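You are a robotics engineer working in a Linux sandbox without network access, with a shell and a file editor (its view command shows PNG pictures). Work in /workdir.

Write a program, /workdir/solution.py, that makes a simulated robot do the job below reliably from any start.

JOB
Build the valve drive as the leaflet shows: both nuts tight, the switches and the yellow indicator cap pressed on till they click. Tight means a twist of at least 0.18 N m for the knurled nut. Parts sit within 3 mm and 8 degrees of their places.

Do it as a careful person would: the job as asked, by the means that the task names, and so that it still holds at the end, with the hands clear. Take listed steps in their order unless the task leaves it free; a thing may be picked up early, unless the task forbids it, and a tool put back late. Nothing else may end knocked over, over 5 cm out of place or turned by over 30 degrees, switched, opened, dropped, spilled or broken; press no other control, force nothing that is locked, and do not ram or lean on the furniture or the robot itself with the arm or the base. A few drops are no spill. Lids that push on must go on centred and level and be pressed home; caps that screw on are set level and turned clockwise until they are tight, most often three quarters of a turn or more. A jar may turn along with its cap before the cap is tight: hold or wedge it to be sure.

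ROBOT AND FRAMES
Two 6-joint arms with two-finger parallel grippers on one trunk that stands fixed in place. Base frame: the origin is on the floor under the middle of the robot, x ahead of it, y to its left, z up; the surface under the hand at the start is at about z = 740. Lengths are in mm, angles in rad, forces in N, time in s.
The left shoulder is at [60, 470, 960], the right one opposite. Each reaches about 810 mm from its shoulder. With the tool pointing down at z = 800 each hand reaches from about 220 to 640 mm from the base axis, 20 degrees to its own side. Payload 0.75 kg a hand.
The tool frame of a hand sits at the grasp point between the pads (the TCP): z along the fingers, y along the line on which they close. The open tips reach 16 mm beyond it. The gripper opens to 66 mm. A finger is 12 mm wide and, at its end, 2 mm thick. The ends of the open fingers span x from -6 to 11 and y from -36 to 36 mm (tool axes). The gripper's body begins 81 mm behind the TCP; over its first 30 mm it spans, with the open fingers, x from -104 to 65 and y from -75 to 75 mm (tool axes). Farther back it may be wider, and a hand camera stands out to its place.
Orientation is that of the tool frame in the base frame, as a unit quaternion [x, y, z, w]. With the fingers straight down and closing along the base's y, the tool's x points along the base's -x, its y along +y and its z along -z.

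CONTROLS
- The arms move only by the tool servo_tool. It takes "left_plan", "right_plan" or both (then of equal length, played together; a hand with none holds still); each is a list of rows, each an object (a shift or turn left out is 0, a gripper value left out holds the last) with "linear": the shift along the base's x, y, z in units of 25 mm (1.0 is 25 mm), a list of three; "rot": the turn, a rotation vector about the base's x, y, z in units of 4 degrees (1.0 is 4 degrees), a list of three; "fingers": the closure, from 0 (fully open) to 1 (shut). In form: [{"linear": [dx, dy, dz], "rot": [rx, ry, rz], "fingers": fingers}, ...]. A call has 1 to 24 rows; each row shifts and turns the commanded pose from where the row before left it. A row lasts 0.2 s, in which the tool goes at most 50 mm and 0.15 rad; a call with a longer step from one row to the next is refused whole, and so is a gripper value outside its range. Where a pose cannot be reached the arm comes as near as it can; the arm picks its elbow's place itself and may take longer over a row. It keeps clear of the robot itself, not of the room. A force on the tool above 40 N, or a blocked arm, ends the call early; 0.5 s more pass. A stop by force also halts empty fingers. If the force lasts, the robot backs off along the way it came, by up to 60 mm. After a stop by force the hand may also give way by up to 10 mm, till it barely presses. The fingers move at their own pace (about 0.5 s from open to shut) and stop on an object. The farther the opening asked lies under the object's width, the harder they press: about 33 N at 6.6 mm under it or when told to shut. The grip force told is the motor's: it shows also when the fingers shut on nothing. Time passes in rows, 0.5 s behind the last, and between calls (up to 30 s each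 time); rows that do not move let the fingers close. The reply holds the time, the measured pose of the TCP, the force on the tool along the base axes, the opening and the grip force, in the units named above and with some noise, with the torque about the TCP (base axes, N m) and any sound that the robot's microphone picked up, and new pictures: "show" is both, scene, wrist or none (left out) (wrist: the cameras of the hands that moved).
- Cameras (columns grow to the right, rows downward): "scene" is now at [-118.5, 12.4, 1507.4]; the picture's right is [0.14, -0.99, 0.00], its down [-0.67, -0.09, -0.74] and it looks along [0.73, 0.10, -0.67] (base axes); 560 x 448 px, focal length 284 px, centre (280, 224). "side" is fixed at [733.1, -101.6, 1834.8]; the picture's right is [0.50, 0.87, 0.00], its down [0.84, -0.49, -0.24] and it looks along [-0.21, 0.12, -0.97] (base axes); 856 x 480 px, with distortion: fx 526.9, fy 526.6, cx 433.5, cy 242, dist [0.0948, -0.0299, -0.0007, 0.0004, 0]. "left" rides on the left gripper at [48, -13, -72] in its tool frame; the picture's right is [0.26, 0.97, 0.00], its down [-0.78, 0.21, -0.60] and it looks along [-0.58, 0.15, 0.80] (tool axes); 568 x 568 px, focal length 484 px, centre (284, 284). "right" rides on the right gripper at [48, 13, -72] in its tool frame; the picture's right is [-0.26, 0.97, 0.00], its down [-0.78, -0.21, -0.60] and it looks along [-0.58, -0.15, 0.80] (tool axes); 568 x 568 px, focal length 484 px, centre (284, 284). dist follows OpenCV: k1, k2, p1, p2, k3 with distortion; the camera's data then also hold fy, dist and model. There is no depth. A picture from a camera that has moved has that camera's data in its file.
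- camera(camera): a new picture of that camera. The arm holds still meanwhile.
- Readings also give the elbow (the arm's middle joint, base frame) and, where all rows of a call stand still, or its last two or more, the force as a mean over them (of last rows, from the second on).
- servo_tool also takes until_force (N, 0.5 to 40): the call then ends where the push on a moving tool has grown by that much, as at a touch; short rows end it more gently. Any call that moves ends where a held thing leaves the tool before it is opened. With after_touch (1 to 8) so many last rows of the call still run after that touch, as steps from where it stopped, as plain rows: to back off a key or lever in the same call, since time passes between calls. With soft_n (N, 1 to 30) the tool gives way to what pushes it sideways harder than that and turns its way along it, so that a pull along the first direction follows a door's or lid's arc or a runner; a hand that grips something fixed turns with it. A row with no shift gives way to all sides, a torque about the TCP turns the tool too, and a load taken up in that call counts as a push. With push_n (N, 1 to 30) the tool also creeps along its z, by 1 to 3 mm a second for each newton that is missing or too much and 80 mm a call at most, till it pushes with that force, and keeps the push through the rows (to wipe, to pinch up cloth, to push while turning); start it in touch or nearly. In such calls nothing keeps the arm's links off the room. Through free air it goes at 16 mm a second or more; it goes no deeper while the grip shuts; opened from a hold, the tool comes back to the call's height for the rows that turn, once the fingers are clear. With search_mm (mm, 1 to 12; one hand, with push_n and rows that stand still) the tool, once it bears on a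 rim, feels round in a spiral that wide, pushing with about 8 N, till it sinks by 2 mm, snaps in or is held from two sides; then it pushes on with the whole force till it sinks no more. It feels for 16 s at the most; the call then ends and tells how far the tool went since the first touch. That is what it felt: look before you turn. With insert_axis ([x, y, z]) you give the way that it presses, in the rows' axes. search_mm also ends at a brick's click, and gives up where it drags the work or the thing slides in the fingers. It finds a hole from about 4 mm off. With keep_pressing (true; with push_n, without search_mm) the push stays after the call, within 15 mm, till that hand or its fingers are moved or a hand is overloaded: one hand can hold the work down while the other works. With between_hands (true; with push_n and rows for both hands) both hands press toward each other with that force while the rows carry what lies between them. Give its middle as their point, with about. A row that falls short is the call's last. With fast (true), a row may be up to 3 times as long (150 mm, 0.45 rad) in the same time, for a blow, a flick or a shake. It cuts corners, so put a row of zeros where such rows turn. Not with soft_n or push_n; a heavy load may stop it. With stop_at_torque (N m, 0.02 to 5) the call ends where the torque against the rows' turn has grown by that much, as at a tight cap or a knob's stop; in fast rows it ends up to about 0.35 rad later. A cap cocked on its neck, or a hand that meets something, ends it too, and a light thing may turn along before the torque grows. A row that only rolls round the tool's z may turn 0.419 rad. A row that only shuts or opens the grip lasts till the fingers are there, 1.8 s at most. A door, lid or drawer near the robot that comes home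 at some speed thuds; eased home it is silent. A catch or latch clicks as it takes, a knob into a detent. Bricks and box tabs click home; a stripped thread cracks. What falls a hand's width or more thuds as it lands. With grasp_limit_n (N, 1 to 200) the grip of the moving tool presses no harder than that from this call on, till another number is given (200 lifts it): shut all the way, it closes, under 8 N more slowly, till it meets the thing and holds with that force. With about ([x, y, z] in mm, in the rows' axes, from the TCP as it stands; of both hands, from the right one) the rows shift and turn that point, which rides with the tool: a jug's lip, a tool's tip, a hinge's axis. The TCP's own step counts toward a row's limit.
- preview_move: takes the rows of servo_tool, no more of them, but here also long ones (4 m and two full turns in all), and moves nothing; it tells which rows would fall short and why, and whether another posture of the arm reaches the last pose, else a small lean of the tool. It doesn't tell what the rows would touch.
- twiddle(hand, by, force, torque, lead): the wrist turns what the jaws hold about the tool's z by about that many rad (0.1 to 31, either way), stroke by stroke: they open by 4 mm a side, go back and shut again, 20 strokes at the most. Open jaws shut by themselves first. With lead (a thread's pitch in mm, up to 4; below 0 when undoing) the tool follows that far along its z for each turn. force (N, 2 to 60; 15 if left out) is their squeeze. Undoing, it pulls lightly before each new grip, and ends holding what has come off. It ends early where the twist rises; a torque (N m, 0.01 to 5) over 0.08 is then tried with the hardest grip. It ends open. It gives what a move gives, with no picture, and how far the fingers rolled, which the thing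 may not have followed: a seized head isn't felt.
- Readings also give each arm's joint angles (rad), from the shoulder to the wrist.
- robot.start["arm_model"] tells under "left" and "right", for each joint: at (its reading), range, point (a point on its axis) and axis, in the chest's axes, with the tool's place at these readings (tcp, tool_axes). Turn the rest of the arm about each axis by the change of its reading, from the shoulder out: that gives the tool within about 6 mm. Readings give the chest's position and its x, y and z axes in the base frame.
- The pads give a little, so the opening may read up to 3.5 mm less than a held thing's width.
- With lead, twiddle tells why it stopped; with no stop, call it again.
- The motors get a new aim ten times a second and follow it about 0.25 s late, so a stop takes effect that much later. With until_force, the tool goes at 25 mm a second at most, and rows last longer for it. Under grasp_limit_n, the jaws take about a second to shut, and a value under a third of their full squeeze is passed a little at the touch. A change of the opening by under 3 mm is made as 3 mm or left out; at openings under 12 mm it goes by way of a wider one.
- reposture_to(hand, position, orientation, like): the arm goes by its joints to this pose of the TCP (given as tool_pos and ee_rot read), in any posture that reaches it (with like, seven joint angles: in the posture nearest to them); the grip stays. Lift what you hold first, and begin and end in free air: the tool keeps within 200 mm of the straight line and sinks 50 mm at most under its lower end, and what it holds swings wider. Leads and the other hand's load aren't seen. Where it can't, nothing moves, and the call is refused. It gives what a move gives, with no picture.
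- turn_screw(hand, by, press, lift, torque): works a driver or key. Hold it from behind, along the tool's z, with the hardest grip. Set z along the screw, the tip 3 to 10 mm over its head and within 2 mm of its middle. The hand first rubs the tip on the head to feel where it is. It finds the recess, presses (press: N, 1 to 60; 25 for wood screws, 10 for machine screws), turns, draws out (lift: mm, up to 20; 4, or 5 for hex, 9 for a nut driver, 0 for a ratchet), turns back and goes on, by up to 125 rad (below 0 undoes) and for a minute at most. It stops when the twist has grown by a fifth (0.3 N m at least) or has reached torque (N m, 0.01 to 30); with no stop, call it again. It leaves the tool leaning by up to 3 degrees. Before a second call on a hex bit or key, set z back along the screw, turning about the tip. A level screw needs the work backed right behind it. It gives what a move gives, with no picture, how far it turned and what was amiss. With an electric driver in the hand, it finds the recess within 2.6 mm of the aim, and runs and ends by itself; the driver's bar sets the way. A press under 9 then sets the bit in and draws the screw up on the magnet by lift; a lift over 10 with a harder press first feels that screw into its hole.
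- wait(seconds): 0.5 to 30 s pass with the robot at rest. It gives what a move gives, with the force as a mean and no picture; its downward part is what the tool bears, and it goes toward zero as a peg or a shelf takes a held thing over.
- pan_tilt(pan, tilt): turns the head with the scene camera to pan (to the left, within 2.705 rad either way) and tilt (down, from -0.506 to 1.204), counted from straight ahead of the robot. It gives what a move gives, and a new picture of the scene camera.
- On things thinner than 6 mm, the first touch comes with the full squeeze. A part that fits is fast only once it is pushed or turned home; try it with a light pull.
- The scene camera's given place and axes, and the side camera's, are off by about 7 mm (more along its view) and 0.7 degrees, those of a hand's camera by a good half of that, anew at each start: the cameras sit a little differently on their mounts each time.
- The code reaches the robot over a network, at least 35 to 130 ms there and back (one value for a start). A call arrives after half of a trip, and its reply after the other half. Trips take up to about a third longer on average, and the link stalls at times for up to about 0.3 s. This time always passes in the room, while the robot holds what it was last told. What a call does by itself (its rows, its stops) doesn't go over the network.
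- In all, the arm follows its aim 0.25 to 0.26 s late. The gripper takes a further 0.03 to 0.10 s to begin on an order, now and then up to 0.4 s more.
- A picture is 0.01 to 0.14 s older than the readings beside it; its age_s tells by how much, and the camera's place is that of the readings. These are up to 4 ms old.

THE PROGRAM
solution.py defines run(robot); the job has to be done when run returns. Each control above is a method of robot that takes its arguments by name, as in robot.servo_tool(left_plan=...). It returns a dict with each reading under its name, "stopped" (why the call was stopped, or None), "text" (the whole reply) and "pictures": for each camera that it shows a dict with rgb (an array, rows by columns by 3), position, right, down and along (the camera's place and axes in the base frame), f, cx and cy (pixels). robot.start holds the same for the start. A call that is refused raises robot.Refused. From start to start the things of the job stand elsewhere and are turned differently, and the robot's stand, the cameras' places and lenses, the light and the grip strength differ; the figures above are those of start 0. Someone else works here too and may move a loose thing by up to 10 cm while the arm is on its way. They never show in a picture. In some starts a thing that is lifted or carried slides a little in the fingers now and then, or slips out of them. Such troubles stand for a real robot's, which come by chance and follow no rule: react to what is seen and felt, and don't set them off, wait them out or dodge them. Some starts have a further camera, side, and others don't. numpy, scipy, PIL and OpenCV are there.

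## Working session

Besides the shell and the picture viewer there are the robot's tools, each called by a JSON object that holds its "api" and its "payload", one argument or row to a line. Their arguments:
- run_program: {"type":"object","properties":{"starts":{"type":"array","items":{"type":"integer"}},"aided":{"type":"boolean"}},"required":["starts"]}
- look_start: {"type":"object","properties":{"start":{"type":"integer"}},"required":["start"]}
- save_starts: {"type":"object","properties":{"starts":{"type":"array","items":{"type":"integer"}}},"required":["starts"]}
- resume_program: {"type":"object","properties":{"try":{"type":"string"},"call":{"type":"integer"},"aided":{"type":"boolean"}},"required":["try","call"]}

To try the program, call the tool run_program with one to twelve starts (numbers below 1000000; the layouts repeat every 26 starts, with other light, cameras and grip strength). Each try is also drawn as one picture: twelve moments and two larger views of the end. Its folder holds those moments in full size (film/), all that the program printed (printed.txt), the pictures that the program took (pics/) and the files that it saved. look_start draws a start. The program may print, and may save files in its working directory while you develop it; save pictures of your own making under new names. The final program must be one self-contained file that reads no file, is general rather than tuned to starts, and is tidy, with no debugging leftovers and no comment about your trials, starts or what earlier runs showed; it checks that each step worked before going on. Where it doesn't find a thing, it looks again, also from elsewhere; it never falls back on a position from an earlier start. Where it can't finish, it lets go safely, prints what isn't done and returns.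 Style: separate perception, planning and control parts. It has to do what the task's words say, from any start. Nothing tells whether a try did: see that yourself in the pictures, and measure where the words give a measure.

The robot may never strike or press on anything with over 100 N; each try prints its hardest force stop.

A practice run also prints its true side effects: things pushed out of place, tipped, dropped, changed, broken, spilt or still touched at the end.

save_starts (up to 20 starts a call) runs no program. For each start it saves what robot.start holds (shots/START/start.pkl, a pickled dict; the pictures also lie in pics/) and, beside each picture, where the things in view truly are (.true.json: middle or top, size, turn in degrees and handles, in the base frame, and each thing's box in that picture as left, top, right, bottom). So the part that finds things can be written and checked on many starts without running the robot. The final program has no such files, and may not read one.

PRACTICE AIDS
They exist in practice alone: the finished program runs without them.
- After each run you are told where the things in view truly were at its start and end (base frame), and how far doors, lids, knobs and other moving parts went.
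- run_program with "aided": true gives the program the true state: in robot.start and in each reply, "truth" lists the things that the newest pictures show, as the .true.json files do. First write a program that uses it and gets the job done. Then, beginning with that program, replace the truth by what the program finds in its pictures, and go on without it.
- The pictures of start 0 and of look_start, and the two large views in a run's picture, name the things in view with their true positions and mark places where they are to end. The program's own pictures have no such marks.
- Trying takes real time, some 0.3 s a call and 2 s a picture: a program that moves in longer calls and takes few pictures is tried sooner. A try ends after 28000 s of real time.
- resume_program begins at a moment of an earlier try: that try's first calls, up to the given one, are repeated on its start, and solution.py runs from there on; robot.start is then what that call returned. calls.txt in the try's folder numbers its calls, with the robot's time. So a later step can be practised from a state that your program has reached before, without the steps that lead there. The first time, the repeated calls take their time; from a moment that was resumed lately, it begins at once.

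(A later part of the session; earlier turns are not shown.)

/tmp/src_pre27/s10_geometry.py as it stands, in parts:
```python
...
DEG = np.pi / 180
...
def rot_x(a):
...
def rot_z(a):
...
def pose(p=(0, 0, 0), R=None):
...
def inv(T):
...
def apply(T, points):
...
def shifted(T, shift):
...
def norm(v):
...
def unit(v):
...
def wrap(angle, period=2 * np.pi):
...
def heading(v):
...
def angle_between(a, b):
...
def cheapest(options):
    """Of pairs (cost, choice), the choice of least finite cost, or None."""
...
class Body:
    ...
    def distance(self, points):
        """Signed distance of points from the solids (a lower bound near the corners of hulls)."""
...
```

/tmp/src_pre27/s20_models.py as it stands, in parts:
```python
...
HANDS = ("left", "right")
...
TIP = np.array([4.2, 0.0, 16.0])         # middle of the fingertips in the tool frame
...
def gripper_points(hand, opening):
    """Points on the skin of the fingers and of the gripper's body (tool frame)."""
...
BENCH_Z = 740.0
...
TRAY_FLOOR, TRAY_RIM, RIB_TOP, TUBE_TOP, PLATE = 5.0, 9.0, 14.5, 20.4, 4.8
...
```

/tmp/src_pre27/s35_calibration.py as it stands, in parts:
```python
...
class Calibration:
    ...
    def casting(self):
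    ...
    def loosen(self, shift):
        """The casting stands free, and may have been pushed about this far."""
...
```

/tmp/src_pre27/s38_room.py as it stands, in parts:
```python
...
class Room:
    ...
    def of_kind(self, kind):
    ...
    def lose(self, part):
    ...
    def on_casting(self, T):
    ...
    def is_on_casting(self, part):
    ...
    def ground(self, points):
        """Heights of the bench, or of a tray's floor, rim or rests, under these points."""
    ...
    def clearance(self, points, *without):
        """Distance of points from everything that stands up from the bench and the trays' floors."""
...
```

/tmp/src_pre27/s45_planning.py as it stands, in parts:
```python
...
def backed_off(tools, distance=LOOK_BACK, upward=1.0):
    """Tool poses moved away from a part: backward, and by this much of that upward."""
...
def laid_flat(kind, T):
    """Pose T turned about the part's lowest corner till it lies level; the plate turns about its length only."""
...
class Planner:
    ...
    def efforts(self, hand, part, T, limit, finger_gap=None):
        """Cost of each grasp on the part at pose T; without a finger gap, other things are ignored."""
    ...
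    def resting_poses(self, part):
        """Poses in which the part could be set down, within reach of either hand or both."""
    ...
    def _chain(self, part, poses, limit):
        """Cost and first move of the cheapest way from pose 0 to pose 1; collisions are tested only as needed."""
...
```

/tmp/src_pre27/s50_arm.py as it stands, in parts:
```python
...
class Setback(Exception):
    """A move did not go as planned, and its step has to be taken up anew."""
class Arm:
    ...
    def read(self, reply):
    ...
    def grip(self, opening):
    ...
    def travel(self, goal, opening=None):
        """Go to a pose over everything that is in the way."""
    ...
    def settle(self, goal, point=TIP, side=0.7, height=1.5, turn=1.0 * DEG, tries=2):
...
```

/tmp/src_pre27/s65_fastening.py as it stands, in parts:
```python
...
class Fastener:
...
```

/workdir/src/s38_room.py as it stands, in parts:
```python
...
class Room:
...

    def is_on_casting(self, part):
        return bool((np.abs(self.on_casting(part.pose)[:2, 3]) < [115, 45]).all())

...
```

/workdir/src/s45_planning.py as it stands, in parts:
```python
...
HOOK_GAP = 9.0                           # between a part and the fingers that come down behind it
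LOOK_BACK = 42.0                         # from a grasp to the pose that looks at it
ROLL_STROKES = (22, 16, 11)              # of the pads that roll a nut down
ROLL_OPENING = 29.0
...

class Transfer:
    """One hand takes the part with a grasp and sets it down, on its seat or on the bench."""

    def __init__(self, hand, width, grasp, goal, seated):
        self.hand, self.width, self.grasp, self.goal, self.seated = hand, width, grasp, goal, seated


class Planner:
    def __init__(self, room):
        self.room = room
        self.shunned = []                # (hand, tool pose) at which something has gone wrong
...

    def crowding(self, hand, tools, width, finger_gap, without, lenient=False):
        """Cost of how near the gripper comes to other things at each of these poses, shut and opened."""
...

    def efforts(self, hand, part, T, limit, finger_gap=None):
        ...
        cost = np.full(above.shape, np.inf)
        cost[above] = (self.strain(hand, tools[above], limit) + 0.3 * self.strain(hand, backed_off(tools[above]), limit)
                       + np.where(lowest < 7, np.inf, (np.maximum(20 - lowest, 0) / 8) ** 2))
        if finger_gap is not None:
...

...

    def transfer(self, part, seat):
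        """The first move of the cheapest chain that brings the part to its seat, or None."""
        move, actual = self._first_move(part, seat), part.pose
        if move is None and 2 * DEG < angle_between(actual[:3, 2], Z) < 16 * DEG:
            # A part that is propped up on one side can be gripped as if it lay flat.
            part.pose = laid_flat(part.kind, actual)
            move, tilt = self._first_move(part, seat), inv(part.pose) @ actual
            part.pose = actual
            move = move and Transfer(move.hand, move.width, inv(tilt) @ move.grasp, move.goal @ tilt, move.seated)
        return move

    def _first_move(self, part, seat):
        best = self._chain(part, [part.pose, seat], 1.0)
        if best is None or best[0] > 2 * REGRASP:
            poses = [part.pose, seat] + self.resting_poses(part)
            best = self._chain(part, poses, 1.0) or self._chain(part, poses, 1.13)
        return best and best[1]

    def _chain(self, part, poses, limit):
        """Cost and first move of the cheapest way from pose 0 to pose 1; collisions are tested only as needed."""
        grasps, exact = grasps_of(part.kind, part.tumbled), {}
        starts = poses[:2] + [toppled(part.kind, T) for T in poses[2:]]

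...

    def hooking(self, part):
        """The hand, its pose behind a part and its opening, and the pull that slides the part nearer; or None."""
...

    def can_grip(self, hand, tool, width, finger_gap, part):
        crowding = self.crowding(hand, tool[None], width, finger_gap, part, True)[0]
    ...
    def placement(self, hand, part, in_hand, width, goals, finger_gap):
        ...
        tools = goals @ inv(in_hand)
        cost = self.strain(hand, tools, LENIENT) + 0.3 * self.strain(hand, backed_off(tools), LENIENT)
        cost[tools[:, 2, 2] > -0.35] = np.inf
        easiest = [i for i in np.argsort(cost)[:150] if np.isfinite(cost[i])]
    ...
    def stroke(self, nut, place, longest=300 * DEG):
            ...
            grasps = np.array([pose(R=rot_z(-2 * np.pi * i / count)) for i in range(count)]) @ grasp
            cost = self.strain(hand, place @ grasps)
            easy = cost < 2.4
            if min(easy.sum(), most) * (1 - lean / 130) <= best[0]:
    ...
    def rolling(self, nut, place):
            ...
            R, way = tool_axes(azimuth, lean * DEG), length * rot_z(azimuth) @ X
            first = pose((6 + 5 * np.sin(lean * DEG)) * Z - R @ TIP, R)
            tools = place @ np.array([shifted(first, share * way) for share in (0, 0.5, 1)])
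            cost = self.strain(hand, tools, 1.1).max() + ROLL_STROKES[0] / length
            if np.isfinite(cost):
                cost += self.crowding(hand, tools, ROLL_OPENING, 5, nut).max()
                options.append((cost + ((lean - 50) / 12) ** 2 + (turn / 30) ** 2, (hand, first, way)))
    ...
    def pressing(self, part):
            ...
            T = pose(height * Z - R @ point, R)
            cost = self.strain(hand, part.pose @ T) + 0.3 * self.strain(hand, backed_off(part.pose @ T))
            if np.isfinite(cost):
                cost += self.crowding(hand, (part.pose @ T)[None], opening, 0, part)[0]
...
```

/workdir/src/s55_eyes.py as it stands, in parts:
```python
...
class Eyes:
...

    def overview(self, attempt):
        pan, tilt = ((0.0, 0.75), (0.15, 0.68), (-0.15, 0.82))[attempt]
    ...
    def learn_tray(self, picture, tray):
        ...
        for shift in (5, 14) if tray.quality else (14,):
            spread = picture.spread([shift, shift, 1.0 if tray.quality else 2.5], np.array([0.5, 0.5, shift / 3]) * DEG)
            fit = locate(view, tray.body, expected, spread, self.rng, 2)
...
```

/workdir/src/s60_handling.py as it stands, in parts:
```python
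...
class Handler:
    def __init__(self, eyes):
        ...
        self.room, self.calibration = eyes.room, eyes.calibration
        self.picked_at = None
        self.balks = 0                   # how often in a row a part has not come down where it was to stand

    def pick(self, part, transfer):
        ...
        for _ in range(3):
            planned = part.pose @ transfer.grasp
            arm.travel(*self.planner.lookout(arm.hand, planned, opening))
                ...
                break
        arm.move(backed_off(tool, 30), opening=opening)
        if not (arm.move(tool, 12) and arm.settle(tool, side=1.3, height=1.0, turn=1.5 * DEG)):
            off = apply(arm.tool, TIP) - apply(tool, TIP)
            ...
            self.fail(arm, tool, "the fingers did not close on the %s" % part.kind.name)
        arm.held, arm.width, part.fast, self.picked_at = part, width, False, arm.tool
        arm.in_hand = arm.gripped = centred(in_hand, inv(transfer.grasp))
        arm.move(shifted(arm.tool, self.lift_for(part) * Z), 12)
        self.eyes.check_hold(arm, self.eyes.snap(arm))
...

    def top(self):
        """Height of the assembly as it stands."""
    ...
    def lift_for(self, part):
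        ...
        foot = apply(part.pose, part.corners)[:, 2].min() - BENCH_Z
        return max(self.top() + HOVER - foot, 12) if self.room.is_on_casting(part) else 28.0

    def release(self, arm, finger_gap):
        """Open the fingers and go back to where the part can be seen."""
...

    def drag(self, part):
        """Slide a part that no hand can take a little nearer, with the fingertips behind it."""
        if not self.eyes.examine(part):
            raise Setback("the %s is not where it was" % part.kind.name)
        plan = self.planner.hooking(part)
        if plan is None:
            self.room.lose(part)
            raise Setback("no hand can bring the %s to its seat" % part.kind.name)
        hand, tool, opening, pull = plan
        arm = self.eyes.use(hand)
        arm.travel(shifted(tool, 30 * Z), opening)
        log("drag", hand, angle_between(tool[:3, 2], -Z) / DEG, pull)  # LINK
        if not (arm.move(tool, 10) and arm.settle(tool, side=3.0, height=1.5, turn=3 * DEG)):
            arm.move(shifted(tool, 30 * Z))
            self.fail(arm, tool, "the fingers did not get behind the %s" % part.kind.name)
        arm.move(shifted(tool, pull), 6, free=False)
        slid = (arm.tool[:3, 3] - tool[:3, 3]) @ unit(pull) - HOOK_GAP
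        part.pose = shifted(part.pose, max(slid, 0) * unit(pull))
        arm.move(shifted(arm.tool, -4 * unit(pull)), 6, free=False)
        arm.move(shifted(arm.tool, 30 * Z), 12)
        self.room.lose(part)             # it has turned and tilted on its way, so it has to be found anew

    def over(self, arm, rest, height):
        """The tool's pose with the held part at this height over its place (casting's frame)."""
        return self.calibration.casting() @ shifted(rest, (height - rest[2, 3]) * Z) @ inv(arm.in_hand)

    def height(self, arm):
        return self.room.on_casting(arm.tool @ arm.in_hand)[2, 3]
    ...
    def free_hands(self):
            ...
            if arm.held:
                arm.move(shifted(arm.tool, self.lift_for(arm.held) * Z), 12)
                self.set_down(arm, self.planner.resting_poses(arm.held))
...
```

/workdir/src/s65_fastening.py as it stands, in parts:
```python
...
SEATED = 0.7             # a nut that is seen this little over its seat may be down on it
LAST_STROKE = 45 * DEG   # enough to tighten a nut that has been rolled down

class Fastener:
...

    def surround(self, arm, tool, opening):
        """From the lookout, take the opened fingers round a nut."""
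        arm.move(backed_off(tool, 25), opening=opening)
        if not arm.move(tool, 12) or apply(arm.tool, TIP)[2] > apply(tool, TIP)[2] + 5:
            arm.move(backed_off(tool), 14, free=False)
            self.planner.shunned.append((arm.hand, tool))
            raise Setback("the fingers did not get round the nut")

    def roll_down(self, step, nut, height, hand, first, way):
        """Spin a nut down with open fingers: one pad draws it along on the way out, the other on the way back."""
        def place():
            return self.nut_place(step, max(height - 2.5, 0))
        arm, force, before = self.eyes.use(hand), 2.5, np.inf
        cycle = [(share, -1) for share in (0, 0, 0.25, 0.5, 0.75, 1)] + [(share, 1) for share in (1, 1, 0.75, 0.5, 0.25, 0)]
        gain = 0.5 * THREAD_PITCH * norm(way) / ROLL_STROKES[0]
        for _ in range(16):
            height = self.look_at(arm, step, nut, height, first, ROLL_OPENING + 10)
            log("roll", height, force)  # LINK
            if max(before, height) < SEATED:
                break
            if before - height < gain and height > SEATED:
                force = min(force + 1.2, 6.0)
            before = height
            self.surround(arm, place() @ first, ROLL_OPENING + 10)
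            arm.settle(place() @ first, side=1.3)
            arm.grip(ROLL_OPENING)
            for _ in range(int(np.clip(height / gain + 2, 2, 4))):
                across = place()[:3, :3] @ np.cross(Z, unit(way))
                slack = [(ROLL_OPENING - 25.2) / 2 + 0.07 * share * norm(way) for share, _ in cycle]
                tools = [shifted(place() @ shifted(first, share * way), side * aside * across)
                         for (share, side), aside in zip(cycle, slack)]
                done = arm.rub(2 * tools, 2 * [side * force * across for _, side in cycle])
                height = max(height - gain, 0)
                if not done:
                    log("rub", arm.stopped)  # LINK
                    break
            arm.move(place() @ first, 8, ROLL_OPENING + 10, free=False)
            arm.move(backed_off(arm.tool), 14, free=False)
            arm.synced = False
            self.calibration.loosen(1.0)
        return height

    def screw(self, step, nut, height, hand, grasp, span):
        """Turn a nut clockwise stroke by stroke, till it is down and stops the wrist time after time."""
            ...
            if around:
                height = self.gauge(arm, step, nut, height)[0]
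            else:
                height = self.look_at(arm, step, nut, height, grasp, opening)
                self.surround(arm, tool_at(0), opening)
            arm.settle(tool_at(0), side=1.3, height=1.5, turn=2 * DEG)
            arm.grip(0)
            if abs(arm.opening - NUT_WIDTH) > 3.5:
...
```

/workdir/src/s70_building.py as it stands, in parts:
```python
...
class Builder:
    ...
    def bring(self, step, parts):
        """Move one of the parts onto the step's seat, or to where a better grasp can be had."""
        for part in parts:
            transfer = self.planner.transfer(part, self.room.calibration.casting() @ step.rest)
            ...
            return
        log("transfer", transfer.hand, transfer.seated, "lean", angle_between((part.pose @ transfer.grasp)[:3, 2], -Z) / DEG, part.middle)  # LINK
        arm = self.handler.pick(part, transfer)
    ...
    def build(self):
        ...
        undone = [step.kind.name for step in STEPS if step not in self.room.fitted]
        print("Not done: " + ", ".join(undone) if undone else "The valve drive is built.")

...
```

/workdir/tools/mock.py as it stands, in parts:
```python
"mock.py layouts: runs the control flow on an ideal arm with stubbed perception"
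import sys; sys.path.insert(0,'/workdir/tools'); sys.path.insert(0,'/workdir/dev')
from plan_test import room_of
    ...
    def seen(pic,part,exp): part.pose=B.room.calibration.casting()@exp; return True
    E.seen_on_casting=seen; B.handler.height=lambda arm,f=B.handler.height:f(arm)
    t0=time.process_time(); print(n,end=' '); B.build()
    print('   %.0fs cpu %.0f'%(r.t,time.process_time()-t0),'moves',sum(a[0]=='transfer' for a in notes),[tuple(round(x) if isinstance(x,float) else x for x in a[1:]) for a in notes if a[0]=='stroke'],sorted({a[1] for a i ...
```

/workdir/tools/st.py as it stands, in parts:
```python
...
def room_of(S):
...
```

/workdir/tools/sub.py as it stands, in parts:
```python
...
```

```bash
cd /workdir; grep -n "^PLATE\|PLATE =\|RIB_TOP =\|TRAY_RIM" src/s20_models.py | head -4; grep -n "def wrap" -A4 src/s10_geometry.py; grep -n "def turned" -A6 src/s10_geometry.py; cat > /tmp/e2.py <<'EOF'
import sys; sys.path.insert(0,'/workdir/tools')
from sub import *
sub('s55','[shift, shift, 1.0 if tray.quality else 2.5]','[shift, shift, 1.2]')
# room
between('s38','    def is_on_casting','    def fit','''    def is_on_casting(self, T):
        return bool((np.abs(self.on_casting(T)[:2, 3]) < [115, 45]).all())

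    def top(self):
        """Height of the assembly as it stands."""
        return float(self.assembly.corners()[:, 2].max())

    def lift(self, part, T, margin):
        """How far a part at pose T has to go straight up to be free; on the casting, with this margin."""
        foot = apply(T, part.corners)[:, 2].min() - BENCH_Z
        return max(self.top() + margin - foot, 12) if self.is_on_casting(T) else 28.0

    def carry_along(self, before):
        """What lies on the casting has moved with it from this pose."""
        for part in self.parts:
            if self.is_on_casting(part.pose):
                part.pose = self.calibration.casting() @ inv(before) @ part.pose

''')
between('s60','    def top(self)','    def release','')
sub('s60','self.top()','self.room.top()',9)
sub('s60','self.lift_for(part)','self.room.lift(part, part.pose, HOVER)')
sub('s60','self.lift_for(arm.held)','self.room.lift(arm.held, arm.held.pose, HOVER)')
sub('s60','max(self.room.top() + 12, step.entries[0] + 22)','max(self.room.top() + 12, step.entries[0] + OVERHEAD)')
# planning
sub('s45','LOOK_BACK = 42.0 ','OVERHEAD = 22.0                          # between a part that is brought over the casting and its guide\nLOOK_BACK = 42.0 ')
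sub('s45','''        self.hand, self.width, self.grasp, self.goal, self.seated = hand, width, grasp, goal, seated
''','''        self.hand, self.width, self.grasp, self.goal, self.seated = hand, width, grasp, goal, seated
        self.slant = pose()              # of the pose that the part is taken to have, from the one it has

    def tool(self, part):
        return part.pose @ self.slant @ self.grasp
''')
sub('s45','''    def crowding(self''','''    def handling(self, hand, tools, lift, limit):
        """Strain at these poses and behind them; the hand also has to be able to go straight up from them."""
        raised = tools.copy()
        raised[..., 2, 3] += lift
        cost = self.strain(hand, tools, limit) + 0.3 * self.strain(hand, backed_off(tools), limit)
        return np.where(np.linalg.norm(wrist_of(hand, raised), axis=-1) < REACH + 15 * limit - 13, cost, np.inf)

    def crowding(self''')
sub('s45','''(self.strain(hand, tools[above], limit) + 0.3 * self.strain(hand, backed_off(tools[above]), limit)
''','''(self.handling(hand, tools[above], self.room.lift(part, T, OVERHEAD), limit)
''')
sub('s45','''        cost = self.strain(hand, tools, LENIENT) + 0.3 * self.strain(hand, backed_off(tools), LENIENT)
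''','''        cost = self.handling(hand, tools, self.room.lift(part, goals[0], OVERHEAD), LENIENT)
''')
sub('s45','''            cost = self.strain(hand, part.pose @ T) + 0.3 * self.strain(hand, backed_off(part.pose @ T))
''','''            cost = self.handling(hand, part.pose @ T, 8, 1.0)
''')
sub('s45','''            cost = self.strain(hand, place @ grasps)
''','''            cost = np.maximum(self.strain(hand, place @ grasps), 0.5 * self.strain(hand, backed_off(place @ grasps), LENIENT))
''')
between('s45','    def transfer(self','    def _chain','''    def transfer(self, part, seat):
        """The first move of the cheapest chain that brings the part to its seat, or None."""
        actual = part.pose
        for taken_as in guises(part):
            part.pose = taken_as
            move = self._first_move(part, seat)
            part.pose = actual
            if move:
                move.slant = inv(actual) @ taken_as
                return move
        return None

    def _first_move(self, part, seat):
        best = self._chain(part, [part.pose, seat], 1.0)
        within_reach = any(np.isfinite(self.efforts(hand, part, part.pose, 1.13)).any() for hand in HANDS)
        if within_reach and (best is None or best[0] > 2 * REGRASP):
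            poses = [part.pose, seat] + self.resting_poses(part)
            best = self._chain(part, poses, 1.0) or self._chain(part, poses, 1.13)
        return best and best[1]

''')
sub('s45','''class Transfer:''','''def guises(part):
    """The poses that a part may be gripped as having, since the closing fingers tilt it a little."""
    poses = [part.pose]
    if 2 * DEG < angle_between(part.pose[:3, 2], Z) < 16 * DEG:
        poses.append(laid_flat(part.kind, part.pose))
    if part.kind is TOP_PLATE and part.pose[2, 3] > BENCH_Z + TRAY_FLOOR + 6.5:
        poses += [part.pose @ pose(R=rot_x(tilt * DEG)) for tilt in (6, -6)]
    return poses


class Transfer:''')
between('s45','    def hooking','    def can_grip','''    def slide_cost(self, part, shift):
        """How far off and how cramped a part lies after a slide; infinite if something is in its way."""
        far = max(min(norm((part.middle + shift - SHOULDER[hand])[:2]) for hand in HANDS) - 500, 0) / 8
        if part.kind is TOP_PLATE:
            return far
        skin = apply(part.pose, np.vstack([part.corners, part.body.points[::3]]))
        gaps = self.room.clearance(skin + np.linspace(0, 1, 9)[:, None, None] * shift, part).min(1)
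        on_bench = apply(inv(self.room.edge), part.middle + shift)[0] > part.kind.radius + 15
        return far + max(15 - gaps[-1], 0) / 2 if on_bench and gaps.min() > min(gaps[0], 2) - 0.7 else np.inf

    def hooking(self, part):
        """The hand, its pose behind a part, its opening and the shift that slides the part nearer or free; or None."""
        options, corners = [], apply(part.pose, part.corners)
        opening = round(min(0.6 * part.kind.radius, 50))
        for turn, length in itertools.product(range(90, 450, 180 if part.kind is TOP_PLATE else 30), (40, 28, 16)):
            back = rot_z(heading(part.pose[:3, 0]) + turn * DEG) @ X
            outcome = self.slide_cost(part, (HOOK_GAP - length) * back)
            behind = part.middle + (((corners - part.middle) @ back).max() + HOOK_GAP + 2) * back
            for aside in (0, -1, 1) if np.isfinite(outcome) else ():
                place = behind + aside * opening / 2 * np.cross(Z, back)
                track = lattice(range(-length - 8, 9, 2), (-opening / 2, opening / 2), [0]) @ rot_z(-heading(back))
                place[2], heights = self.room.ground(place + track).max(), np.arange(4, 24)
                inside = apply(inv(part.pose), place - 14 * back + heights[:, None] * Z)
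                catch = heights[part.body.distance(inside) < 0]
                for hand, lean in itertools.product(HANDS, range(8, 53, 6)) if len(catch) else ():
                    azimuth = bearing(hand, place)
                    R = tool_axes(azimuth + wrap(heading(back) - azimuth, np.pi), lean * DEG)
                    T = pose(place + (1.5 + 5 * np.sin(lean * DEG)) * Z - R @ TIP, R)
                    tools = np.array([shifted(T, -share * length * back) for share in (0, 0.5, 1)])
                    cost = self.handling(hand, tools, 30, 1.0).max()
                    fingers = apply(inv(part.pose) @ T, gripper_points(hand, opening)[0])
                    if np.isfinite(cost) and part.body.distance(fingers).min() > 1:
                        cost += 0.3 * self.crowding(hand, tools, opening, 0, part).max() + (lean / 30) ** 2
                        cost += outcome + 1.5 * max(7 - catch.max(), 0) + 0.3 * abs(aside)
                        options.append((cost, (hand, T, opening, -length * back)))
        return cheapest(options)

''')
# handling
sub('s60','part.pose @ transfer.grasp','transfer.tool(part)',2)
sub('s60','''        self.picked_at = None
''','''        self.picked_at = None
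        self.misses = 0                  # how often in a row the fingers have not got hold of a part
''')
sub('s60','''        arm.move(backed_off(tool, 30), opening=opening)
''','''        self.misses += 1
        arm.move(backed_off(tool, 30), opening=opening)
''')
sub('s60','''        arm.held, arm.width, part.fast, self.picked_at = part, width, False, arm.tool
''','''        arm.held, arm.width, part.fast, self.picked_at, self.misses = part, width, False, arm.tool, 0
''')
between('s60','    def drag','    def over','''    def drag(self, part):
        """Slide a part a little nearer or into the open, with the fingertips behind it; False if there is no way."""
        self.misses = 0
        if not self.eyes.examine(part):
            raise Setback("the %s is not where it was" % part.kind.name)
        plan = self.planner.hooking(part)
        if plan is None:
            return False
        hand, tool, opening, pull = plan
        arm = self.eyes.use(hand)
        arm.travel(shifted(tool, 30 * Z), opening)
        log("drag", hand, angle_between(tool[:3, 2], -Z) / DEG, pull)  # LINK
        if arm.move(tool, 10):
            arm.settle(tool, side=3.0, height=1.5, turn=3 * DEG)
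        if arm.stopped or norm(apply(arm.tool, TIP) - apply(tool, TIP)) > 5:
            arm.move(shifted(tool, 30 * Z))
            self.fail(arm, tool, "the fingers did not get behind the %s" % part.kind.name)
        arm.move(shifted(tool, pull), 6, free=False)
        slid = (arm.tool[:3, 3] - tool[:3, 3]) @ unit(pull) - HOOK_GAP
        part.pose = shifted(part.pose, max(slid, 0) * unit(pull))
        arm.move(shifted(arm.tool, -4 * unit(pull)), 6, free=False)
        arm.move(shifted(arm.tool, 30 * Z), 12)
        self.room.lose(part)             # it has turned and tilted on its way, so it has to be found anew
        self.room.trays[part.kind.side].quality = 0.0
        return True

''')
between('s70','        for part in parts:','        log("transfer"','''        if self.handler.misses >= 3 and step.kind is not TOP_PLATE and self.handler.drag(parts[0]):
            return
        for part in parts:
            transfer = self.planner.transfer(part, self.room.calibration.casting() @ step.rest)
            if transfer:
                break
        else:
            if self.handler.drag(parts[0]):
                return
            self.room.lose(parts[0])
            raise Setback("no hand can bring the %s to its seat" % step.kind.name)
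''')
sub('s70','(part.pose @ transfer.grasp)','transfer.tool(part)')
EOF
python3 /tmp/e2.py; grep -n "is_on_casting\|lift_for" src/*.py dev/*.py tools/*.py; grep -n "def cheapest" -A5 src/*.py;  grep -n "def corners" -A12 src/s10*.py
```

```text
74:TRAY_FLOOR, TRAY_RIM, RIB_TOP, TUBE_TOP, PLATE = 5.0, 9.0, 14.5, 20.4, 4.8
107:        body.box((s * 101, s * 105), (-119, 119), (0, TRAY_RIM)).box((-105, 105), (s * 115, s * 119), (0, TRAY_RIM))
113:    body.rectangle((-105, 105), (-119, 119), TRAY_RIM, (36, 40))
114:    return body.rectangle((-101, 101), (-115, 115), TRAY_RIM, (24, 26), 0.4)
91:def wrap(angle, period=2 * np.pi):
92-    return (angle + period / 2) % period - period / 2
93-
94-
95-def heading(v):
72:def turned(T, vector, centre):
73-    """T turned by a rotation vector about a point."""
74-    R = rot(vector)
75-    return pose(centre + R @ (T[:3, 3] - centre), R @ T[:3, :3])
76-
77-
78-def gap(goal, T):
src/s38_room.py:76:    def is_on_casting(self, T):
src/s38_room.py:86:        return max(self.top() + margin - foot, 12) if self.is_on_casting(T) else 28.0
src/s38_room.py:91:            if self.is_on_casting(part.pose):
src/s10_geometry.py:112:def cheapest(options):
src/s10_geometry.py-113-    """Of pairs (cost, choice), the choice of least finite cost, or None."""
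src/s10_geometry.py-114-    cost, choice = min(options, key=lambda option: option[0], default=(np.inf, None))
src/s10_geometry.py-115-    return choice if np.isfinite(cost) else None
src/s10_geometry.py-116-
src/s10_geometry.py-117-
186:    def corners(self):
187-        """Points whose convex hull holds all solids."""
188-        a = np.arange(8) * np.pi / 4
189-        rings = [np.c_[x + 1.08 * radius * np.cos(a), y + 1.08 * radius * np.sin(a), np.full(8, z)]
190-                 for x, y, radius, bottom, top in self.cylinders for z in (bottom, top)]
191-        return np.vstack(rings + [corners for corners, _ in self.hulls])
192-
193-    def edges(self, eye, per_side=8):
194-        """All edge samples as seen from eye, with the sides of the cylinders."""
195-        if self.underside and eye[2] < self.underside.points[:, 2].min():
196-            return Body().add(self, np.eye(4)).add(self.underside, np.eye(4)).edges(eye, per_side)
197-        x, y, radius, bottom, top, weight = self.outlines.T
198-        away = np.hypot(eye[0] - x, eye[1] - y)
```

```bash
cd /workdir; python3 tools/rubs.py 26 2>&1 | cut -c1-170 | head -70; grep -h " roll " runs/026_*/notes.txt | awk '{printf "%s/%s ",$4,$5} END{print ""}'
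```

```text
27 239 r h7.20 start -0,-0,11: [12,3,14] 1,2,13 [18,6,17] 0,3,13 [15,4,11] -1,2,11 [18,6,16] 3,17,18
27 257 r h5.25 start 1,1,10: [17,19,19] 6,23,20 [21,18,16] 7,29,17 [20,9,15] 4,18,16 [16,-0,12] 0,8,12
27 284 r h3.78 start 1,-1,8: [15,3,3] -1,3,6 [19,4,2] 0,2,7 [24,8,11] 5,21,17 [20,4,4] -0,2,7
27 300 r h1.41 start -0,-0,5: [18,4,8] 0,3,7 [28,27,11] 8,30,12 [22,6,8] 7,21,15 [27,27,10] 8,30,12
27 323 r h0 start -0,-1,6: [17,-1,7] 1,-0,9 [21,-0,5] 1,-1,8
32 358 r h7.17 start -0,-0,11: [-0,2,12] [-0,2,11] [5,3,11] -2,2,11 [-1,2,10]
32 371 r h4.57 start 1,-0,9: [-0,2,9] [6,3,10] 1,3,10 [6,3,9] 0,3,8 [1,3,9]
32 385 r h2.13 start 1,0,7: [1,2,9] [0,2,7] [2,2,9] [1,12,15]
32 397 r h0.00 start 1,2,7: [1,12,15] [7,13,15] 1,15,15
32 453 r h7.20 start -0,0,10: [1,2,13] [1,2,12] [1,2,12] [0,3,10]
32 465 r h4.78 start 1,-0,10: [-0,3,9] [0,2,8] [0,3,7] [0,3,6]
32 479 r h2.41 start -0,1,5: [0,2,6] [-0,3,6] [-1,3,5] [-1,2,5]
32 491 r h0.00 start 2,-0,8: [2,2,9] [-0,2,8]
39 251 r h7.04 start 0,-1,11: [10,2,10] -1,1,11 [15,3,10] -2,1,10 [16,3,9] -0,1,9 [15,3,9] -1,1,10
39 269 r h4.21 start 0,1,9: [10,2,5] -0,1,6 [16,3,5] -0,1,6 [16,3,6] -0,1,7 [16,3,3] -0,1,5
39 287 r h1.69 start 0,0,7: [9,2,3] -1,1,5 [16,3,5] -1,1,6 [16,3,5] 0,1,6 [12,20,14] 1,20,14
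39 304 r h0.00 start -1,0,6: [13,18,14] 2,17,14 [19,14,12] 3,17,14
48 404 r h7.20 start 1,0,12: [12,2,9] 1,2,11 [11,1,7] 1,2,8 [10,1,5] -0,2,9 [13,2,6] 2,2,8
48 421 r h4.93 start -1,-0,8: [13,2,9] 1,2,10 [11,2,6] -0,2,8 [9,2,1] -2,2,6 [16,3,4] 1,2,5
48 439 r h2.48 start 1,-1,7: [11,2,4] -0,2,6 [10,2,6] -0,1,7 [11,2,7] 2,2,7 [12,2,3] 1,2,5
48 455 r h0.14 start 0,1,6: [13,4,11] 0,3,10 [16,3,5] 0,2,6
49 383 r h7.20 start -0,-1,10: [12,4,11] 1,3,12 [13,3,9] -1,3,11 [15,3,10] 0,3,10 [16,4,9] -1,2,10
49 399 r h5.97 start 0,1,8: [12,4,11] -0,3,11 [14,3,9] 1,2,11 [14,3,7] -1,3,10 [14,4,10] -0,3,11
49 415 r h4.05 start 2,-1,9: [12,4,10] 1,3,10 [15,4,9] -0,2,10 [14,3,6] -0,3,9 [15,4,7] 0,3,9
49 431 r h2.54 start 1,0,7: [12,3,7] -1,3,9 [15,4,7] -1,3,10 [12,3,6] -2,3,9 [13,4,6] -1,4,10
49 449 r h0.71 start 1,-1,7: [13,4,8] 1,3,8 [19,15,15] 4,18,15 [18,13,13] 4,18,15
49 463 r h0.41 start 1,0,6: [12,3,7] 0,3,9 [19,13,14] 4,17,15
56 457 l h7.20 start -2,0,9: [6,2,11] -2,3,12 [11,2,8] -0,3,12 [8,2,6] -1,2,10 [7,2,8] -0,3,10
56 474 l h6.12 start 0,-1,9: [7,2,6] -1,3,9 [9,2,9] 1,3,10 [8,2,8] -0,2,10 [7,2,5] 0,3,9
56 491 l h4.60 start 0,-1,8: [6,2,7] -1,3,9 [11,2,7] -0,3,9 [8,2,6] 0,2,8 [6,2,6] -1,3,8
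56 508 l h3.54 start -1,-0,5: [6,2,5] -1,3,7 [8,2,7] 1,2,8 [7,2,6] -0,2,7 [6,3,4] -0,2,6
56 525 l h2.17 start 1,-1,8: [8,2,9] -0,2,8 [8,1,6] 0,2,8 [8,2,5] -1,2,7 [8,2,6] -1,2,7
56 543 l h0.94 start -1,-1,5: [6,3,6] -2,3,7 [13,3,6] -1,3,8 [7,11,15] -4,20,15 [11,5,13] -4,19,14
56 559 l h0.00 start 1,0,7: [9,2,7] 0,2,8 [6,2,6] -2,2,8
57 447 l h7.20 start 2,-1,11: [18,23,18] 10,27,20 [20,24,16] 11,28,19 [20,25,16] 12,28,18 [17,7,17] 8,13,21
57 463 l h5.85 start 0,0,11: [19,22,16] 10,27,18 [17,14,18] 7,19,20 [19,26,14] 9,29,16 [15,6,16] 5,14,16
57 479 l h4.13 start 2,-0,8: [19,22,14] 11,27,15 [16,5,13] 6,7,18 [11,2,7] 0,1,8 [17,14,15] 9,18,17
57 497 l h2.19 start 0,-0,7: [14,5,15] 5,15,14 [16,20,7] 4,18,7 [16,22,8] 4,20,7 [18,21,4] 6,21,6
57 517 l h0.15 start 1,-0,6: [17,22,12] 7,28,12 [17,24,10] 8,28,13
60 282 l h7.20 start -0,-1,10: [1,1,13] [-1,2,12] [0,2,11] [0,1,12]
60 294 l h6.34 start 1,-0,10: [2,2,11] [2,2,10] [2,2,10] [1,2,8]
60 306 l h4.26 start 2,-1,10: [1,2,9] [0,2,7] [1,2,8] [0,2,7]
60 318 l h2.30 start 1,0,7: [0,2,7] [-0,2,8] [1,2,8] [-2,3,10]
60 331 l h0.88 start -1,0,6: [-1,2,7] [-1,2,7] [-1,2,7]
60 342 l h1.24 start 1,0,8: [19,5,8] 2,2,11 [22,6,7] 2,3,11 [22,7,7] 1,3,11
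60 362 l h1.26 start -0,-1,5: [19,4,7] 1,19,16 [-3,28,11]!
60 374 l h1.13 start 1,-1,7: [17,4,4] 2,3,9 [21,7,7] -6,44,13 [11,20,8]!
60 393 l h1.19 start 1,-0,6: [-7,26,6]!
60 403 l h1.36 start 1,-0,8: [18,6,11] -8,41,8 [21,3,5] 1,3,11 [21,4,5] 2,4,9 [11,45,8] -9,39,8
60 425 l h0.67 start 2,-0,8: [16,3,10] -16,44,13 [25,6,10] 0,8,11 [24,4,7] 1,7,11
69 342 r h7.20 start -0,-1,11: [0,2,12] [-0,2,12] [-0,2,12] [0,3,11]
69 354 r h4.53 start 0,-1,9: [11,3,8] 1,3,10 [16,8,15] 9,14,18 [14,4,8] 3,3,9 [20,15,14] 11,15,17
69 370 r h2.23 start 2,-0,8: [17,12,14] 9,15,16 [19,15,13] 9,15,16 [19,15,13] 8,15,16 [20,15,14] 9,16,14
69 386 r h0.83 start 2,-1,7: [19,15,13] 9,16,15 [16,8,12] 8,15,14 [19,16,12] 10,16,15
69 402 r h0.00 start 1,1,6: [19,15,12] 8,16,14 [19,16,12] 8,16,14
7.20/2.50 5.25/2.50 3.78/2.50 1.41/2.50 0/2.50 0/2.50 7.17/2.50 4.57/2.50 2.13/2.50 0.00/2.50 0.00/2.50 7.20/2.50 4.78/2.50 2.41/2.50 0.00/2.50 0.00/2.50 7.04/2.50 4.21/2.50 1.69/2.50 0.00/2.50 0.00/2.50 7.20/2.50 4.93/2.50 2.48/2.50 0.14/2.50 0.00/2.50 7.20/2.50 5.97/2.50 4.05/2.50 2.54/2.50 0.71/2.50 0.41/2.50 0.16/2.50 7.20/2.50 6.12/2.50 4.60/2.50 3.54/2.50 2.17/2.50 0.94/2.50 0.00/2.50 0.00/2.50 7.20/2.50 5.85/2.50 4.13/2.50 2.19/2.50 0.15/2.50 0.00/2.50 7.20/2.50 6.34/2.50 4.26/2.50 2.30/2.50 0.88/2.50 1.24/2.50 1.26/3.70 1.13/4.90 1.19/6.00 1.36/6.00 0.67/6.00 0.60/6.00 7.20/2.50 4.53/2.50 2.23/2.50 0.83/2.50 0.00/2.50 0.00/2.50 
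```

```bash
cd /workdir; cat > /tmp/e3.py <<'EOF'
import sys; sys.path.insert(0,'/workdir/tools')
from sub import *
sub('s45','ROLL_STROKES = (22, 16, 11)              #','ROLL_STROKES = (22, 19, 16, 11)          #')
sub('s45','''            first = pose((6 + 5 * np.sin(lean * DEG)) * Z - R @ TIP, R)
            tools = place @ np.array([shifted(first, share * way) for share in (0, 0.5, 1)])
            cost = self.strain(hand, tools, 1.1).max() + ROLL_STROKES[0] / length
            if np.isfinite(cost):
''','''            first = pose((2.5 + 5 * np.sin(lean * DEG)) * Z - R @ TIP, R)
            tools = place @ np.array([shifted(first, share * way) for share in (0, 0.5, 1)])
            cost = self.strain(hand, tools, 1.1).max() + ROLL_STROKES[0] / length
            edge_rise = (length - 5 * np.cos(lean * DEG)) * np.tan((79 - lean) * DEG)      # of the pads, at the nut
            if np.isfinite(cost) and edge_rise < 9.5:
''')
sub('s65','LAST_STROKE =','NEARLY_DOWN = 2.2        # and one that is seen this high may be down too, if it goes no lower\nROLL_FORCE = 2.5         # of a pad on the side of a nut\nLAST_STROKE =')
between('s65','    def surround','    def screw','''    def surround(self, arm, tool, opening):
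        """From the lookout, take the opened fingers round a nut."""
        arm.move(backed_off(tool, 25), opening=opening)
        if arm.move(tool, 12):
            arm.settle(tool, side=1.3, height=1.5, turn=2 * DEG)
        if arm.stopped or apply(arm.tool, TIP)[2] > apply(tool, TIP)[2] + 5:
            arm.move(backed_off(tool), 14, free=False)
            self.planner.shunned.append((arm.hand, tool))
            raise Setback("the fingers did not get round the nut")

    def roll(self, arm, start, way, force):
        """One pad draws the nut along on the way out, the other on the way back; False if they have slid off it."""
        across = np.cross(Z, unit(way))
        cycle = [(share, -1) for share in (0, 0, 0.25, 0.5, 0.75, 1)] + [(share, 1) for share in (1, 1, 0.75, 0.5, 0.25, 0)]
        tools = [shifted(start, share * way + side * ((ROLL_OPENING - 25.2) / 2 + 0.07 * share * norm(way)) * across)
                 for share, side in cycle]
        done = arm.rub(tools, [side * force * across for _, side in cycle])
        off = apply(arm.tool, TIP) - apply(tools[-1], TIP)
        return done and abs(off @ across) < 5 and off[2] < 7

    def roll_down(self, step, nut, height, hand, first, way):
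        """Spin a nut down between open fingers, till it is seen to go no lower."""
        def start():
            return self.nut_place(step, 0.6 * height) @ first
        arm, force, before = self.eyes.use(hand), ROLL_FORCE, np.inf
        for _ in range(16):
            height = self.look_at(arm, step, nut, height, first, ROLL_OPENING + 10)
            log("roll", height, force, norm(way))  # LINK
            gain = THREAD_PITCH * norm(way) / 90
            stalled = before - height < 1.5 * gain
            if max(before, height) < SEATED or (stalled and height < NEARLY_DOWN):
                break
            force, before = min(force + stalled, 4.5) if height > NEARLY_DOWN else ROLL_FORCE, height
            self.surround(arm, start(), ROLL_OPENING + 10)
            arm.grip(ROLL_OPENING)
            for cycle in range(int(np.clip(height / gain + 3, 4, 10))):
                if not self.roll(arm, start(), self.nut_place(step, 0)[:3, :3] @ way, force):
                    log("slid off", cycle, arm.stopped or "")  # LINK
                    way, force = way * max(0.88, ROLL_STROKES[-1] / norm(way)), ROLL_FORCE
                    before = before if cycle > 1 or height < SEATED else np.inf
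                    break
                height = max(height - gain, 0)
            arm.move(arm.tool, 8, ROLL_OPENING + 10, free=False)
            arm.move(backed_off(arm.tool), 14, free=False)
            arm.synced = False
            self.calibration.loosen(1.0)
        return height

''')
sub('s65','''                height = self.gauge(arm, step, nut, height)[0]
            else:
                height = self.look_at(arm, step, nut, height, grasp, opening)
                self.surround(arm, tool_at(0), opening)
            arm.settle(tool_at(0), side=1.3, height=1.5, turn=2 * DEG)
''','''                height = self.gauge(arm, step, nut, height)[0]
                arm.settle(tool_at(0), side=1.3, height=1.5, turn=2 * DEG)
            else:
                height = self.look_at(arm, step, nut, height, grasp, opening)
                self.surround(arm, tool_at(0), opening)
''')
EOF
python3 /tmp/e3.py
python3 - <<'EOF'
import re
s=open('/workdir/tools/mock.py').read()
s=s.replace("sorted({a[1] for a in notes if a[0]=='SETBACK'}),flush=True)","sorted({a[1] for a in notes if a[0]=='SETBACK'}),[(a[1],round(a[2]),a[3].round()[:2].tolist()) for a in notes if a[0]=='drag'],[round(a[3]) for a in notes if a[0]=='roll'][:1],flush=True)")
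open('/workdir/tools/mock.py','w').write(s)
EOF
(python3 tools/mock.py 8 17 11 25 18 4 0 1 2 3 5 6 7 > /tmp/m1.txt 2>&1 &  python3 tools/mock.py 9 10 12 13 14 15 16 19 20 21 22 23 24 > /tmp/m2.txt 2>&1; wait); cat /tmp/m1.txt /tmp/m2.txt | sed 's/The valve drive is built.//' | paste - - | cut -c1-220
```

```text
8 	   1202s cpu 42 moves 21 [('left', 111, 36, 48), ('left', 297, 16, None)] [] [('right', 8, [-38.0, 14.0])] [19]
17 Stopped: no hand can bring the switch to its seat	Not done: switch, green cam, orange cam, indicator cap
   1349s cpu 74 moves 12 [('left', 297, 0, None), ('right', 33, 48, 48)] ['no hand can bring the switch to its seat'] [] [16]	11 
   1098s cpu 32 moves 19 [('left', 297, 16, None), ('left', 144, 20, 48)] [] [] [19]	25 
   887s cpu 24 moves 21 [('left', 297, 16, None), ('left', 297, 0, None)] [] [('right', 32, [-34.0, -21.0]), ('right', 20, [-34.0, -21.0])] []	18 Stopped: the nut cannot be turned
Not done: nut, switch, switch, green cam, orange cam, indicator cap	   1902s cpu 21 moves 11 [('right', 132, 28, 48), ('left', 12, 64, 60)] ['the nut cannot be turned', 'the nut does not come down tight'] [] [19]
4 	   1579s cpu 24 moves 18 [('right', 297, 0, None), ('left', 24, 56, 56)] [] [] [19]
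0 	   1206s cpu 16 moves 15 [('right', 297, 0, None), ('left', 42, 48, 48)] [] [] [19]
1 	   1062s cpu 17 moves 15 [('left', 105, 36, 52), ('left', 297, 16, None)] [] [] [19]
2 	   888s cpu 24 moves 19 [('left', 297, 16, None), ('left', 297, 16, None)] [] [] []
3 	   1144s cpu 25 moves 19 [('left', 297, 16, None), ('right', 93, 36, 48)] [] [] [19]
5 	   1443s cpu 24 moves 18 [('left', 291, 16, None), ('left', 36, 36, 44)] [] [] [16]
6 	   1473s cpu 33 moves 23 [('right', 93, 44, 48), ('left', 159, 16, 48)] [] [] [19]
7 	   1184s cpu 25 moves 22 [('right', 75, 44, 48), ('right', 297, 0, None)] [] [] [19]
9 	   1086s cpu 26 moves 19 [('left', 297, 16, None), ('left', 162, 16, 48)] [] [] [19]
10 	   664s cpu 17 moves 17 [('left', 297, 0, None), ('right', 297, 0, None)] [] [] []
12 	   1171s cpu 32 moves 21 [('left', 297, 16, None), ('left', 117, 24, 44)] [] [] [16]
13 	   1264s cpu 29 moves 22 [('left', 90, 40, 48), ('left', 297, 16, None)] [] [] [19]
14 	   1692s cpu 26 moves 22 [('left', 297, 0, None), ('left', 24, 48, 48)] [] [] [19]
15 	   1070s cpu 20 moves 17 [('left', 75, 48, 48), ('right', 297, 0, None)] [] [] [19]
16 	   1124s cpu 23 moves 18 [('left', 93, 40, 48), ('left', 297, 16, None)] [] [] [19]
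19 	   1156s cpu 33 moves 22 [('right', 297, 0, None), ('left', 102, 24, 48)] [] [] [19]
20 	   981s cpu 15 moves 15 [('right', 108, 40, 48), ('right', 297, 0, None)] [] [] [19]
21 	   1163s cpu 29 moves 22 [('left', 138, 24, 48), ('left', 297, 16, None)] [] [] [19]
22 	   1547s cpu 24 moves 19 [('right', 297, 16, None), ('right', 27, 44, 52)] [] [] [19]
23 	   1087s cpu 25 moves 18 [('left', 297, 16, None), ('left', 141, 20, 52)] [] [] [19]
24 	   1113s cpu 19 moves 20 [('right', 147, 20, 48), ('right', 297, 16, None)] [] [] [19]
```

```bash
cd /workdir; sed -i 's/    E.seen_on_casting=seen;/    B.fastener.roll=lambda *a,f=B.fastener.roll:(f(*a),True)[1]\n    E.seen_on_casting=seen;/' tools/mock.py; (python3 tools/mock.py 18 4 > /tmp/m1.txt 2>&1 &  python3 tools/mock.py 5 14 > /tmp/m2.txt 2>&1; wait); cat /tmp/m1.txt /tmp/m2.txt | cut -c1-200; cat tools/st.py; ls runs | tr '\n' ' '; grep -n "==\|SETBACK\|drag\|transfer" runs/026_start69/notes.txt | tail -12;  grep -n "SETBACK\|drag\|transfer" runs/026_start77/notes.txt | sed -n 8,24p
```

```text
18 The valve drive is built.
   914s cpu 28 moves 20 [('right', 132, 28, 48), ('left', 12, 64, 60)] [] [] [19]
4 The valve drive is built.
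   743s cpu 21 moves 18 [('right', 297, 0, None), ('left', 24, 56, 56)] [] [] [19]
5 The valve drive is built.
   827s cpu 26 moves 18 [('left', 291, 16, None), ('left', 36, 36, 44)] [] [] [16]
14 The valve drive is built.
   855s cpu 26 moves 22 [('left', 297, 0, None), ('left', 24, 48, 48)] [] [] [19]
"helpers: a room and planner from a mark of a run"
import sys; sys.path.insert(0,'/workdir/dev')
from logs import *
def room_of(S):
    room=Room(Calibration()); room.calibration.__dict__.update(copy.deepcopy(S['cal'])); room.casting_found=True
    room.trays={k:Thing(tray_body(k),T,quality=.8) for k,T in S['trays'].items()}; room.leaflet=Thing(leaflet_body(),S['leaflet']); room.edge=S['edge']
    for n,T,q,fast in S['parts']: room.parts.append(Thing(BYNAME[n].body,T,BYNAME[n],q))
    for i in S['fitted']:
        p=Thing(STEPS[i].kind.body,pose(),STEPS[i].kind); room.parts.append(p); room.fit(STEPS[i],p)
    return room
def shot(D,n): return min(D['shots'],key=lambda s:abs(s['n']-n))
003_start0 004_start0 005_start0 006_start0 007_start0 007_start20 007_start3 008_start1 008_start2 009_start0 009_start1 009_start2 009_start3 009_start4 009_start5 009_start6 009_start7 010_start10 010_start13 010_start2 010_start4 010_start7 011_start0 011_start1 011_start2 012_start0 012_start1 013_start0 013_start1 013_start3 013_start5 013_start6 013_start8 014_start10 014_start2 014_start4 015_start2 016_start2 017_start2 018_start2 019_start2 020_start2 021_start2 022_start2 023_start10 023_start14 023_start18 023_start2 023_start22 023_start23 023_start4 023_start5 024_start0 024_start10 024_start14 024_start17 024_start18 024_start2 024_start22 024_start23 024_start4 024_start5 025_start0 025_start16 025_start3 025_start30 025_start31 025_start34 025_start37 025_start40 025_start43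 025_start44 025_start51 025_start7 026_start27 026_start32 026_start39 026_start48 026_start49 026_start56 026_start57 026_start60 026_start63 026_start69 026_start70 026_start77 271:503 812s == switch
272:503 812s transfer right True lean 30.26 [ 444.6 -148.7  750.9]
288:528 848s == switch
289:528 848s transfer right True lean 30.26 [ 508.8 -402.6  745.7]
305:548 877s == green cam
306:548 877s transfer right False lean 0.10 [ 466.4 -399.2  744.4]
313:565 909s transfer left True lean 32.86 [350.4 -59.8 743.7]
329:587 940s == orange cam
330:587 940s transfer right True lean 31.91 [ 510.8 -319.8  749.1]
345:611 976s == indicator cap
346:611 976s transfer right False lean 12.07 [ 638.  -292.2  746.7]
353:627 999s transfer left True lean 32.22 [350.5 -59.4 747.4]
90:143 192s transfer left True lean 0.56 [562.4 457.1 770.8]
106:162 219s transfer left True lean 0.31 [435.3 493.2 770.9]
122:186 257s drag right 32.00 [-23.8 -14.7  -0. ]
123:190 262s SETBACK the fingers did not get behind the top plate
125:195 274s drag right 32.00 [-13.9  -7.9  -0. ]
126:199 278s SETBACK the fingers did not get behind the top plate
128:204 290s drag right 32.00 [-24.5 -13.5  -0. ]
129:208 294s SETBACK the fingers did not get behind the top plate
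131:213 308s drag right 32.00 [-35.8 -17.9  -0. ]
132:222 326s drag right 32.00 [-27.4 -29.1  -0. ]
133:228 336s transfer right False lean 39.60 [ 635.6 -157.1  756.7]
139:245 356s transfer left True lean 30.00 [456.6 -63.1 756. ]
171:284 417s transfer left True lean 35.91 [587.4   6.7 752. ]
215:392 669s transfer left True lean 35.95 [ 442.2 -114.   749.5]
260:475 849s transfer left False lean 4.91 [428.3  -2.2 750.7]
267:493 877s transfer left True lean 46.04 [357.6  -4.4 745.6]
284:513 904s transfer right False lean 35.30 [ 452.2 -252.   745.8]
```

```bash
cd /workdir; cat > /tmp/t1.py <<'EOF'
import sys; sys.path.insert(0,'/workdir/tools')
from st import *
from s45_planning import *
import time
np.set_printoptions(precision=1,suppress=True,linewidth=200)
for run,start,kind in ((26,60,SWITCH),(26,69,SWITCH),(26,63,TOP_PLATE),(26,77,TOP_PLATE)):
    D=load(run,start); done=0
    for n,S in sorted(D['marks'].items()):
        if len(S['fitted'])<len(STEPS) and STEPS[len(S['fitted'])].kind is kind and done<3:
            done+=1; room=room_of(S); P=Planner(room); step=STEPS[len(S['fitted'])]
            for part in room.of_kind(kind):
                t0=time.time(); tr=P.transfer(part,room.calibration.casting()@step.rest); t1=time.time(); h=P.hooking(part)
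                print(start,n,part.middle,tr and (tr.hand,tr.seated,round(angle_between(tr.tool(part)[:3,2],-Z)/DEG),round(norm(gap(tr.slant,pose())[3:])/DEG),apply(inv(part.pose)@tr.tool(part),TIP)),'| hook',h and (h[0],round(angle_between(h[1][:3,2],-Z)/DEG),h[2],h[3],apply(h[1],TIP)),'%.1f %.1f'%(t1-t0,time.time()-t1))
EOF
python3 /tmp/t1.py
```

```text
60 600 [ 476.8 -298.3  745.7] ('right', False, 40, 0, array([ 0. , -0. ,  6.8])) | hook ('right', 8, 9, array([-34.3, -20.6,  -0. ]), array([ 498.1, -285.5,  742.2])) 2.3 1.3
60 600 [ 405.4 -272.3  745.8] ('right', False, 25, 0, array([-0. ,  0. ,  2.5])) | hook ('right', 8, 9, array([  7.2, -39.4,  -0. ]), array([ 400.5, -245.1,  742.2])) 1.3 0.7
60 605 [ 476.3 -297.6  745.7] ('right', True, 30, 0, array([ 0. , -0. , 12.3])) | hook ('right', 8, 9, array([-34.3, -20.6,  -0. ]), array([ 499.9, -288.7,  742.2])) 1.1 1.1
60 605 [ 405.  -271.9  746.2] ('right', False, 10, 0, array([0. , 0. , 2.9])) | hook ('right', 8, 9, array([-25.8,  30.6,  -0. ]), array([ 417.2, -293.3,  742.2])) 1.3 0.4
60 609 [ 475.7 -297.7  745.2] ('right', True, 40, 0, array([-0. ,  0. ,  6.8])) | hook ('right', 8, 9, array([-34.7, -19.9,  -0. ]), array([ 499.4, -289.3,  742.2])) 0.8 1.0
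60 609 [ 404.3 -272.3  745.7] ('right', False, 16, 0, array([-0. ,  0. ,  2.8])) | hook ('right', 8, 9, array([-25.8,  30.6,  -0. ]), array([ 416.5, -293.7,  742.2])) 1.1 1.0
69 503 [ 444.6 -148.7  750.9] ('right', True, 30, 0, array([-0. ,  0. ,  7.3])) | hook ('right', 8, 9, array([ 14.8, -37.2,  -0. ]), array([ 431.4, -127.9,  751.2])) 1.3 1.4
69 503 [ 508.8 -402.6  745.7] ('right', True, 35, 0, array([ 0. ,  0. , 12.1])) | hook ('right', 8, 9, array([-11.8, -38.2,  -0. ]), array([ 520.4, -380.3,  742.2])) 1.3 1.2
69 528 [ 508.8 -402.6  745.7] ('right', True, 30, 0, array([-0. ,  0. , 12.3])) | hook ('right', 8, 9, array([11.7, 10.9, -0. ]), array([ 489.3, -420.7,  742.2])) 1.2 1.2
63 179 [ 595.6 -196.7  763.5] ('right', False, 6, 0, array([ 0.4, -0. , -2.2])) | hook ('right', 20, 50, array([-36.8, -15.7,  -0. ]), array([ 620. , -159.2,  757.7])) 2.5 0.4
63 188 [ 597.4 -197.5  763.7] ('right', False, 6, 0, array([ 0.4,  0. , -2.2])) | hook ('right', 20, 50, array([-36.8, -15.7,  -0. ]), array([ 621.8, -159.9,  757.7])) 2.5 0.4
63 192 [ 598.6 -198.8  763. ] ('right', True, 30, 6, array([-23.3,  -0. ,  -0.2])) | hook ('right', 20, 50, array([-36.8, -15.7,  -0. ]), array([ 622.8, -161.2,  757.7])) 2.6 0.4
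77 181 [ 633.2 -165.8  756.4] None | hook ('right', 32, 50, array([-34.3, -20.7,  -0. ]), array([ 651.8, -125.4,  753.1])) 0.0 0.3
77 190 [ 632.7 -166.   756.4] None | hook ('right', 32, 50, array([-34.2, -20.8,  -0. ]), array([ 651.1, -125.6,  753.1])) 0.0 0.3
77 199 [ 632.5 -165.3  756.8] None | hook ('right', 32, 50, array([-35. , -19.4,  -0. ]), array([ 652.4, -125.6,  753.1])) 0.0 0.2
```

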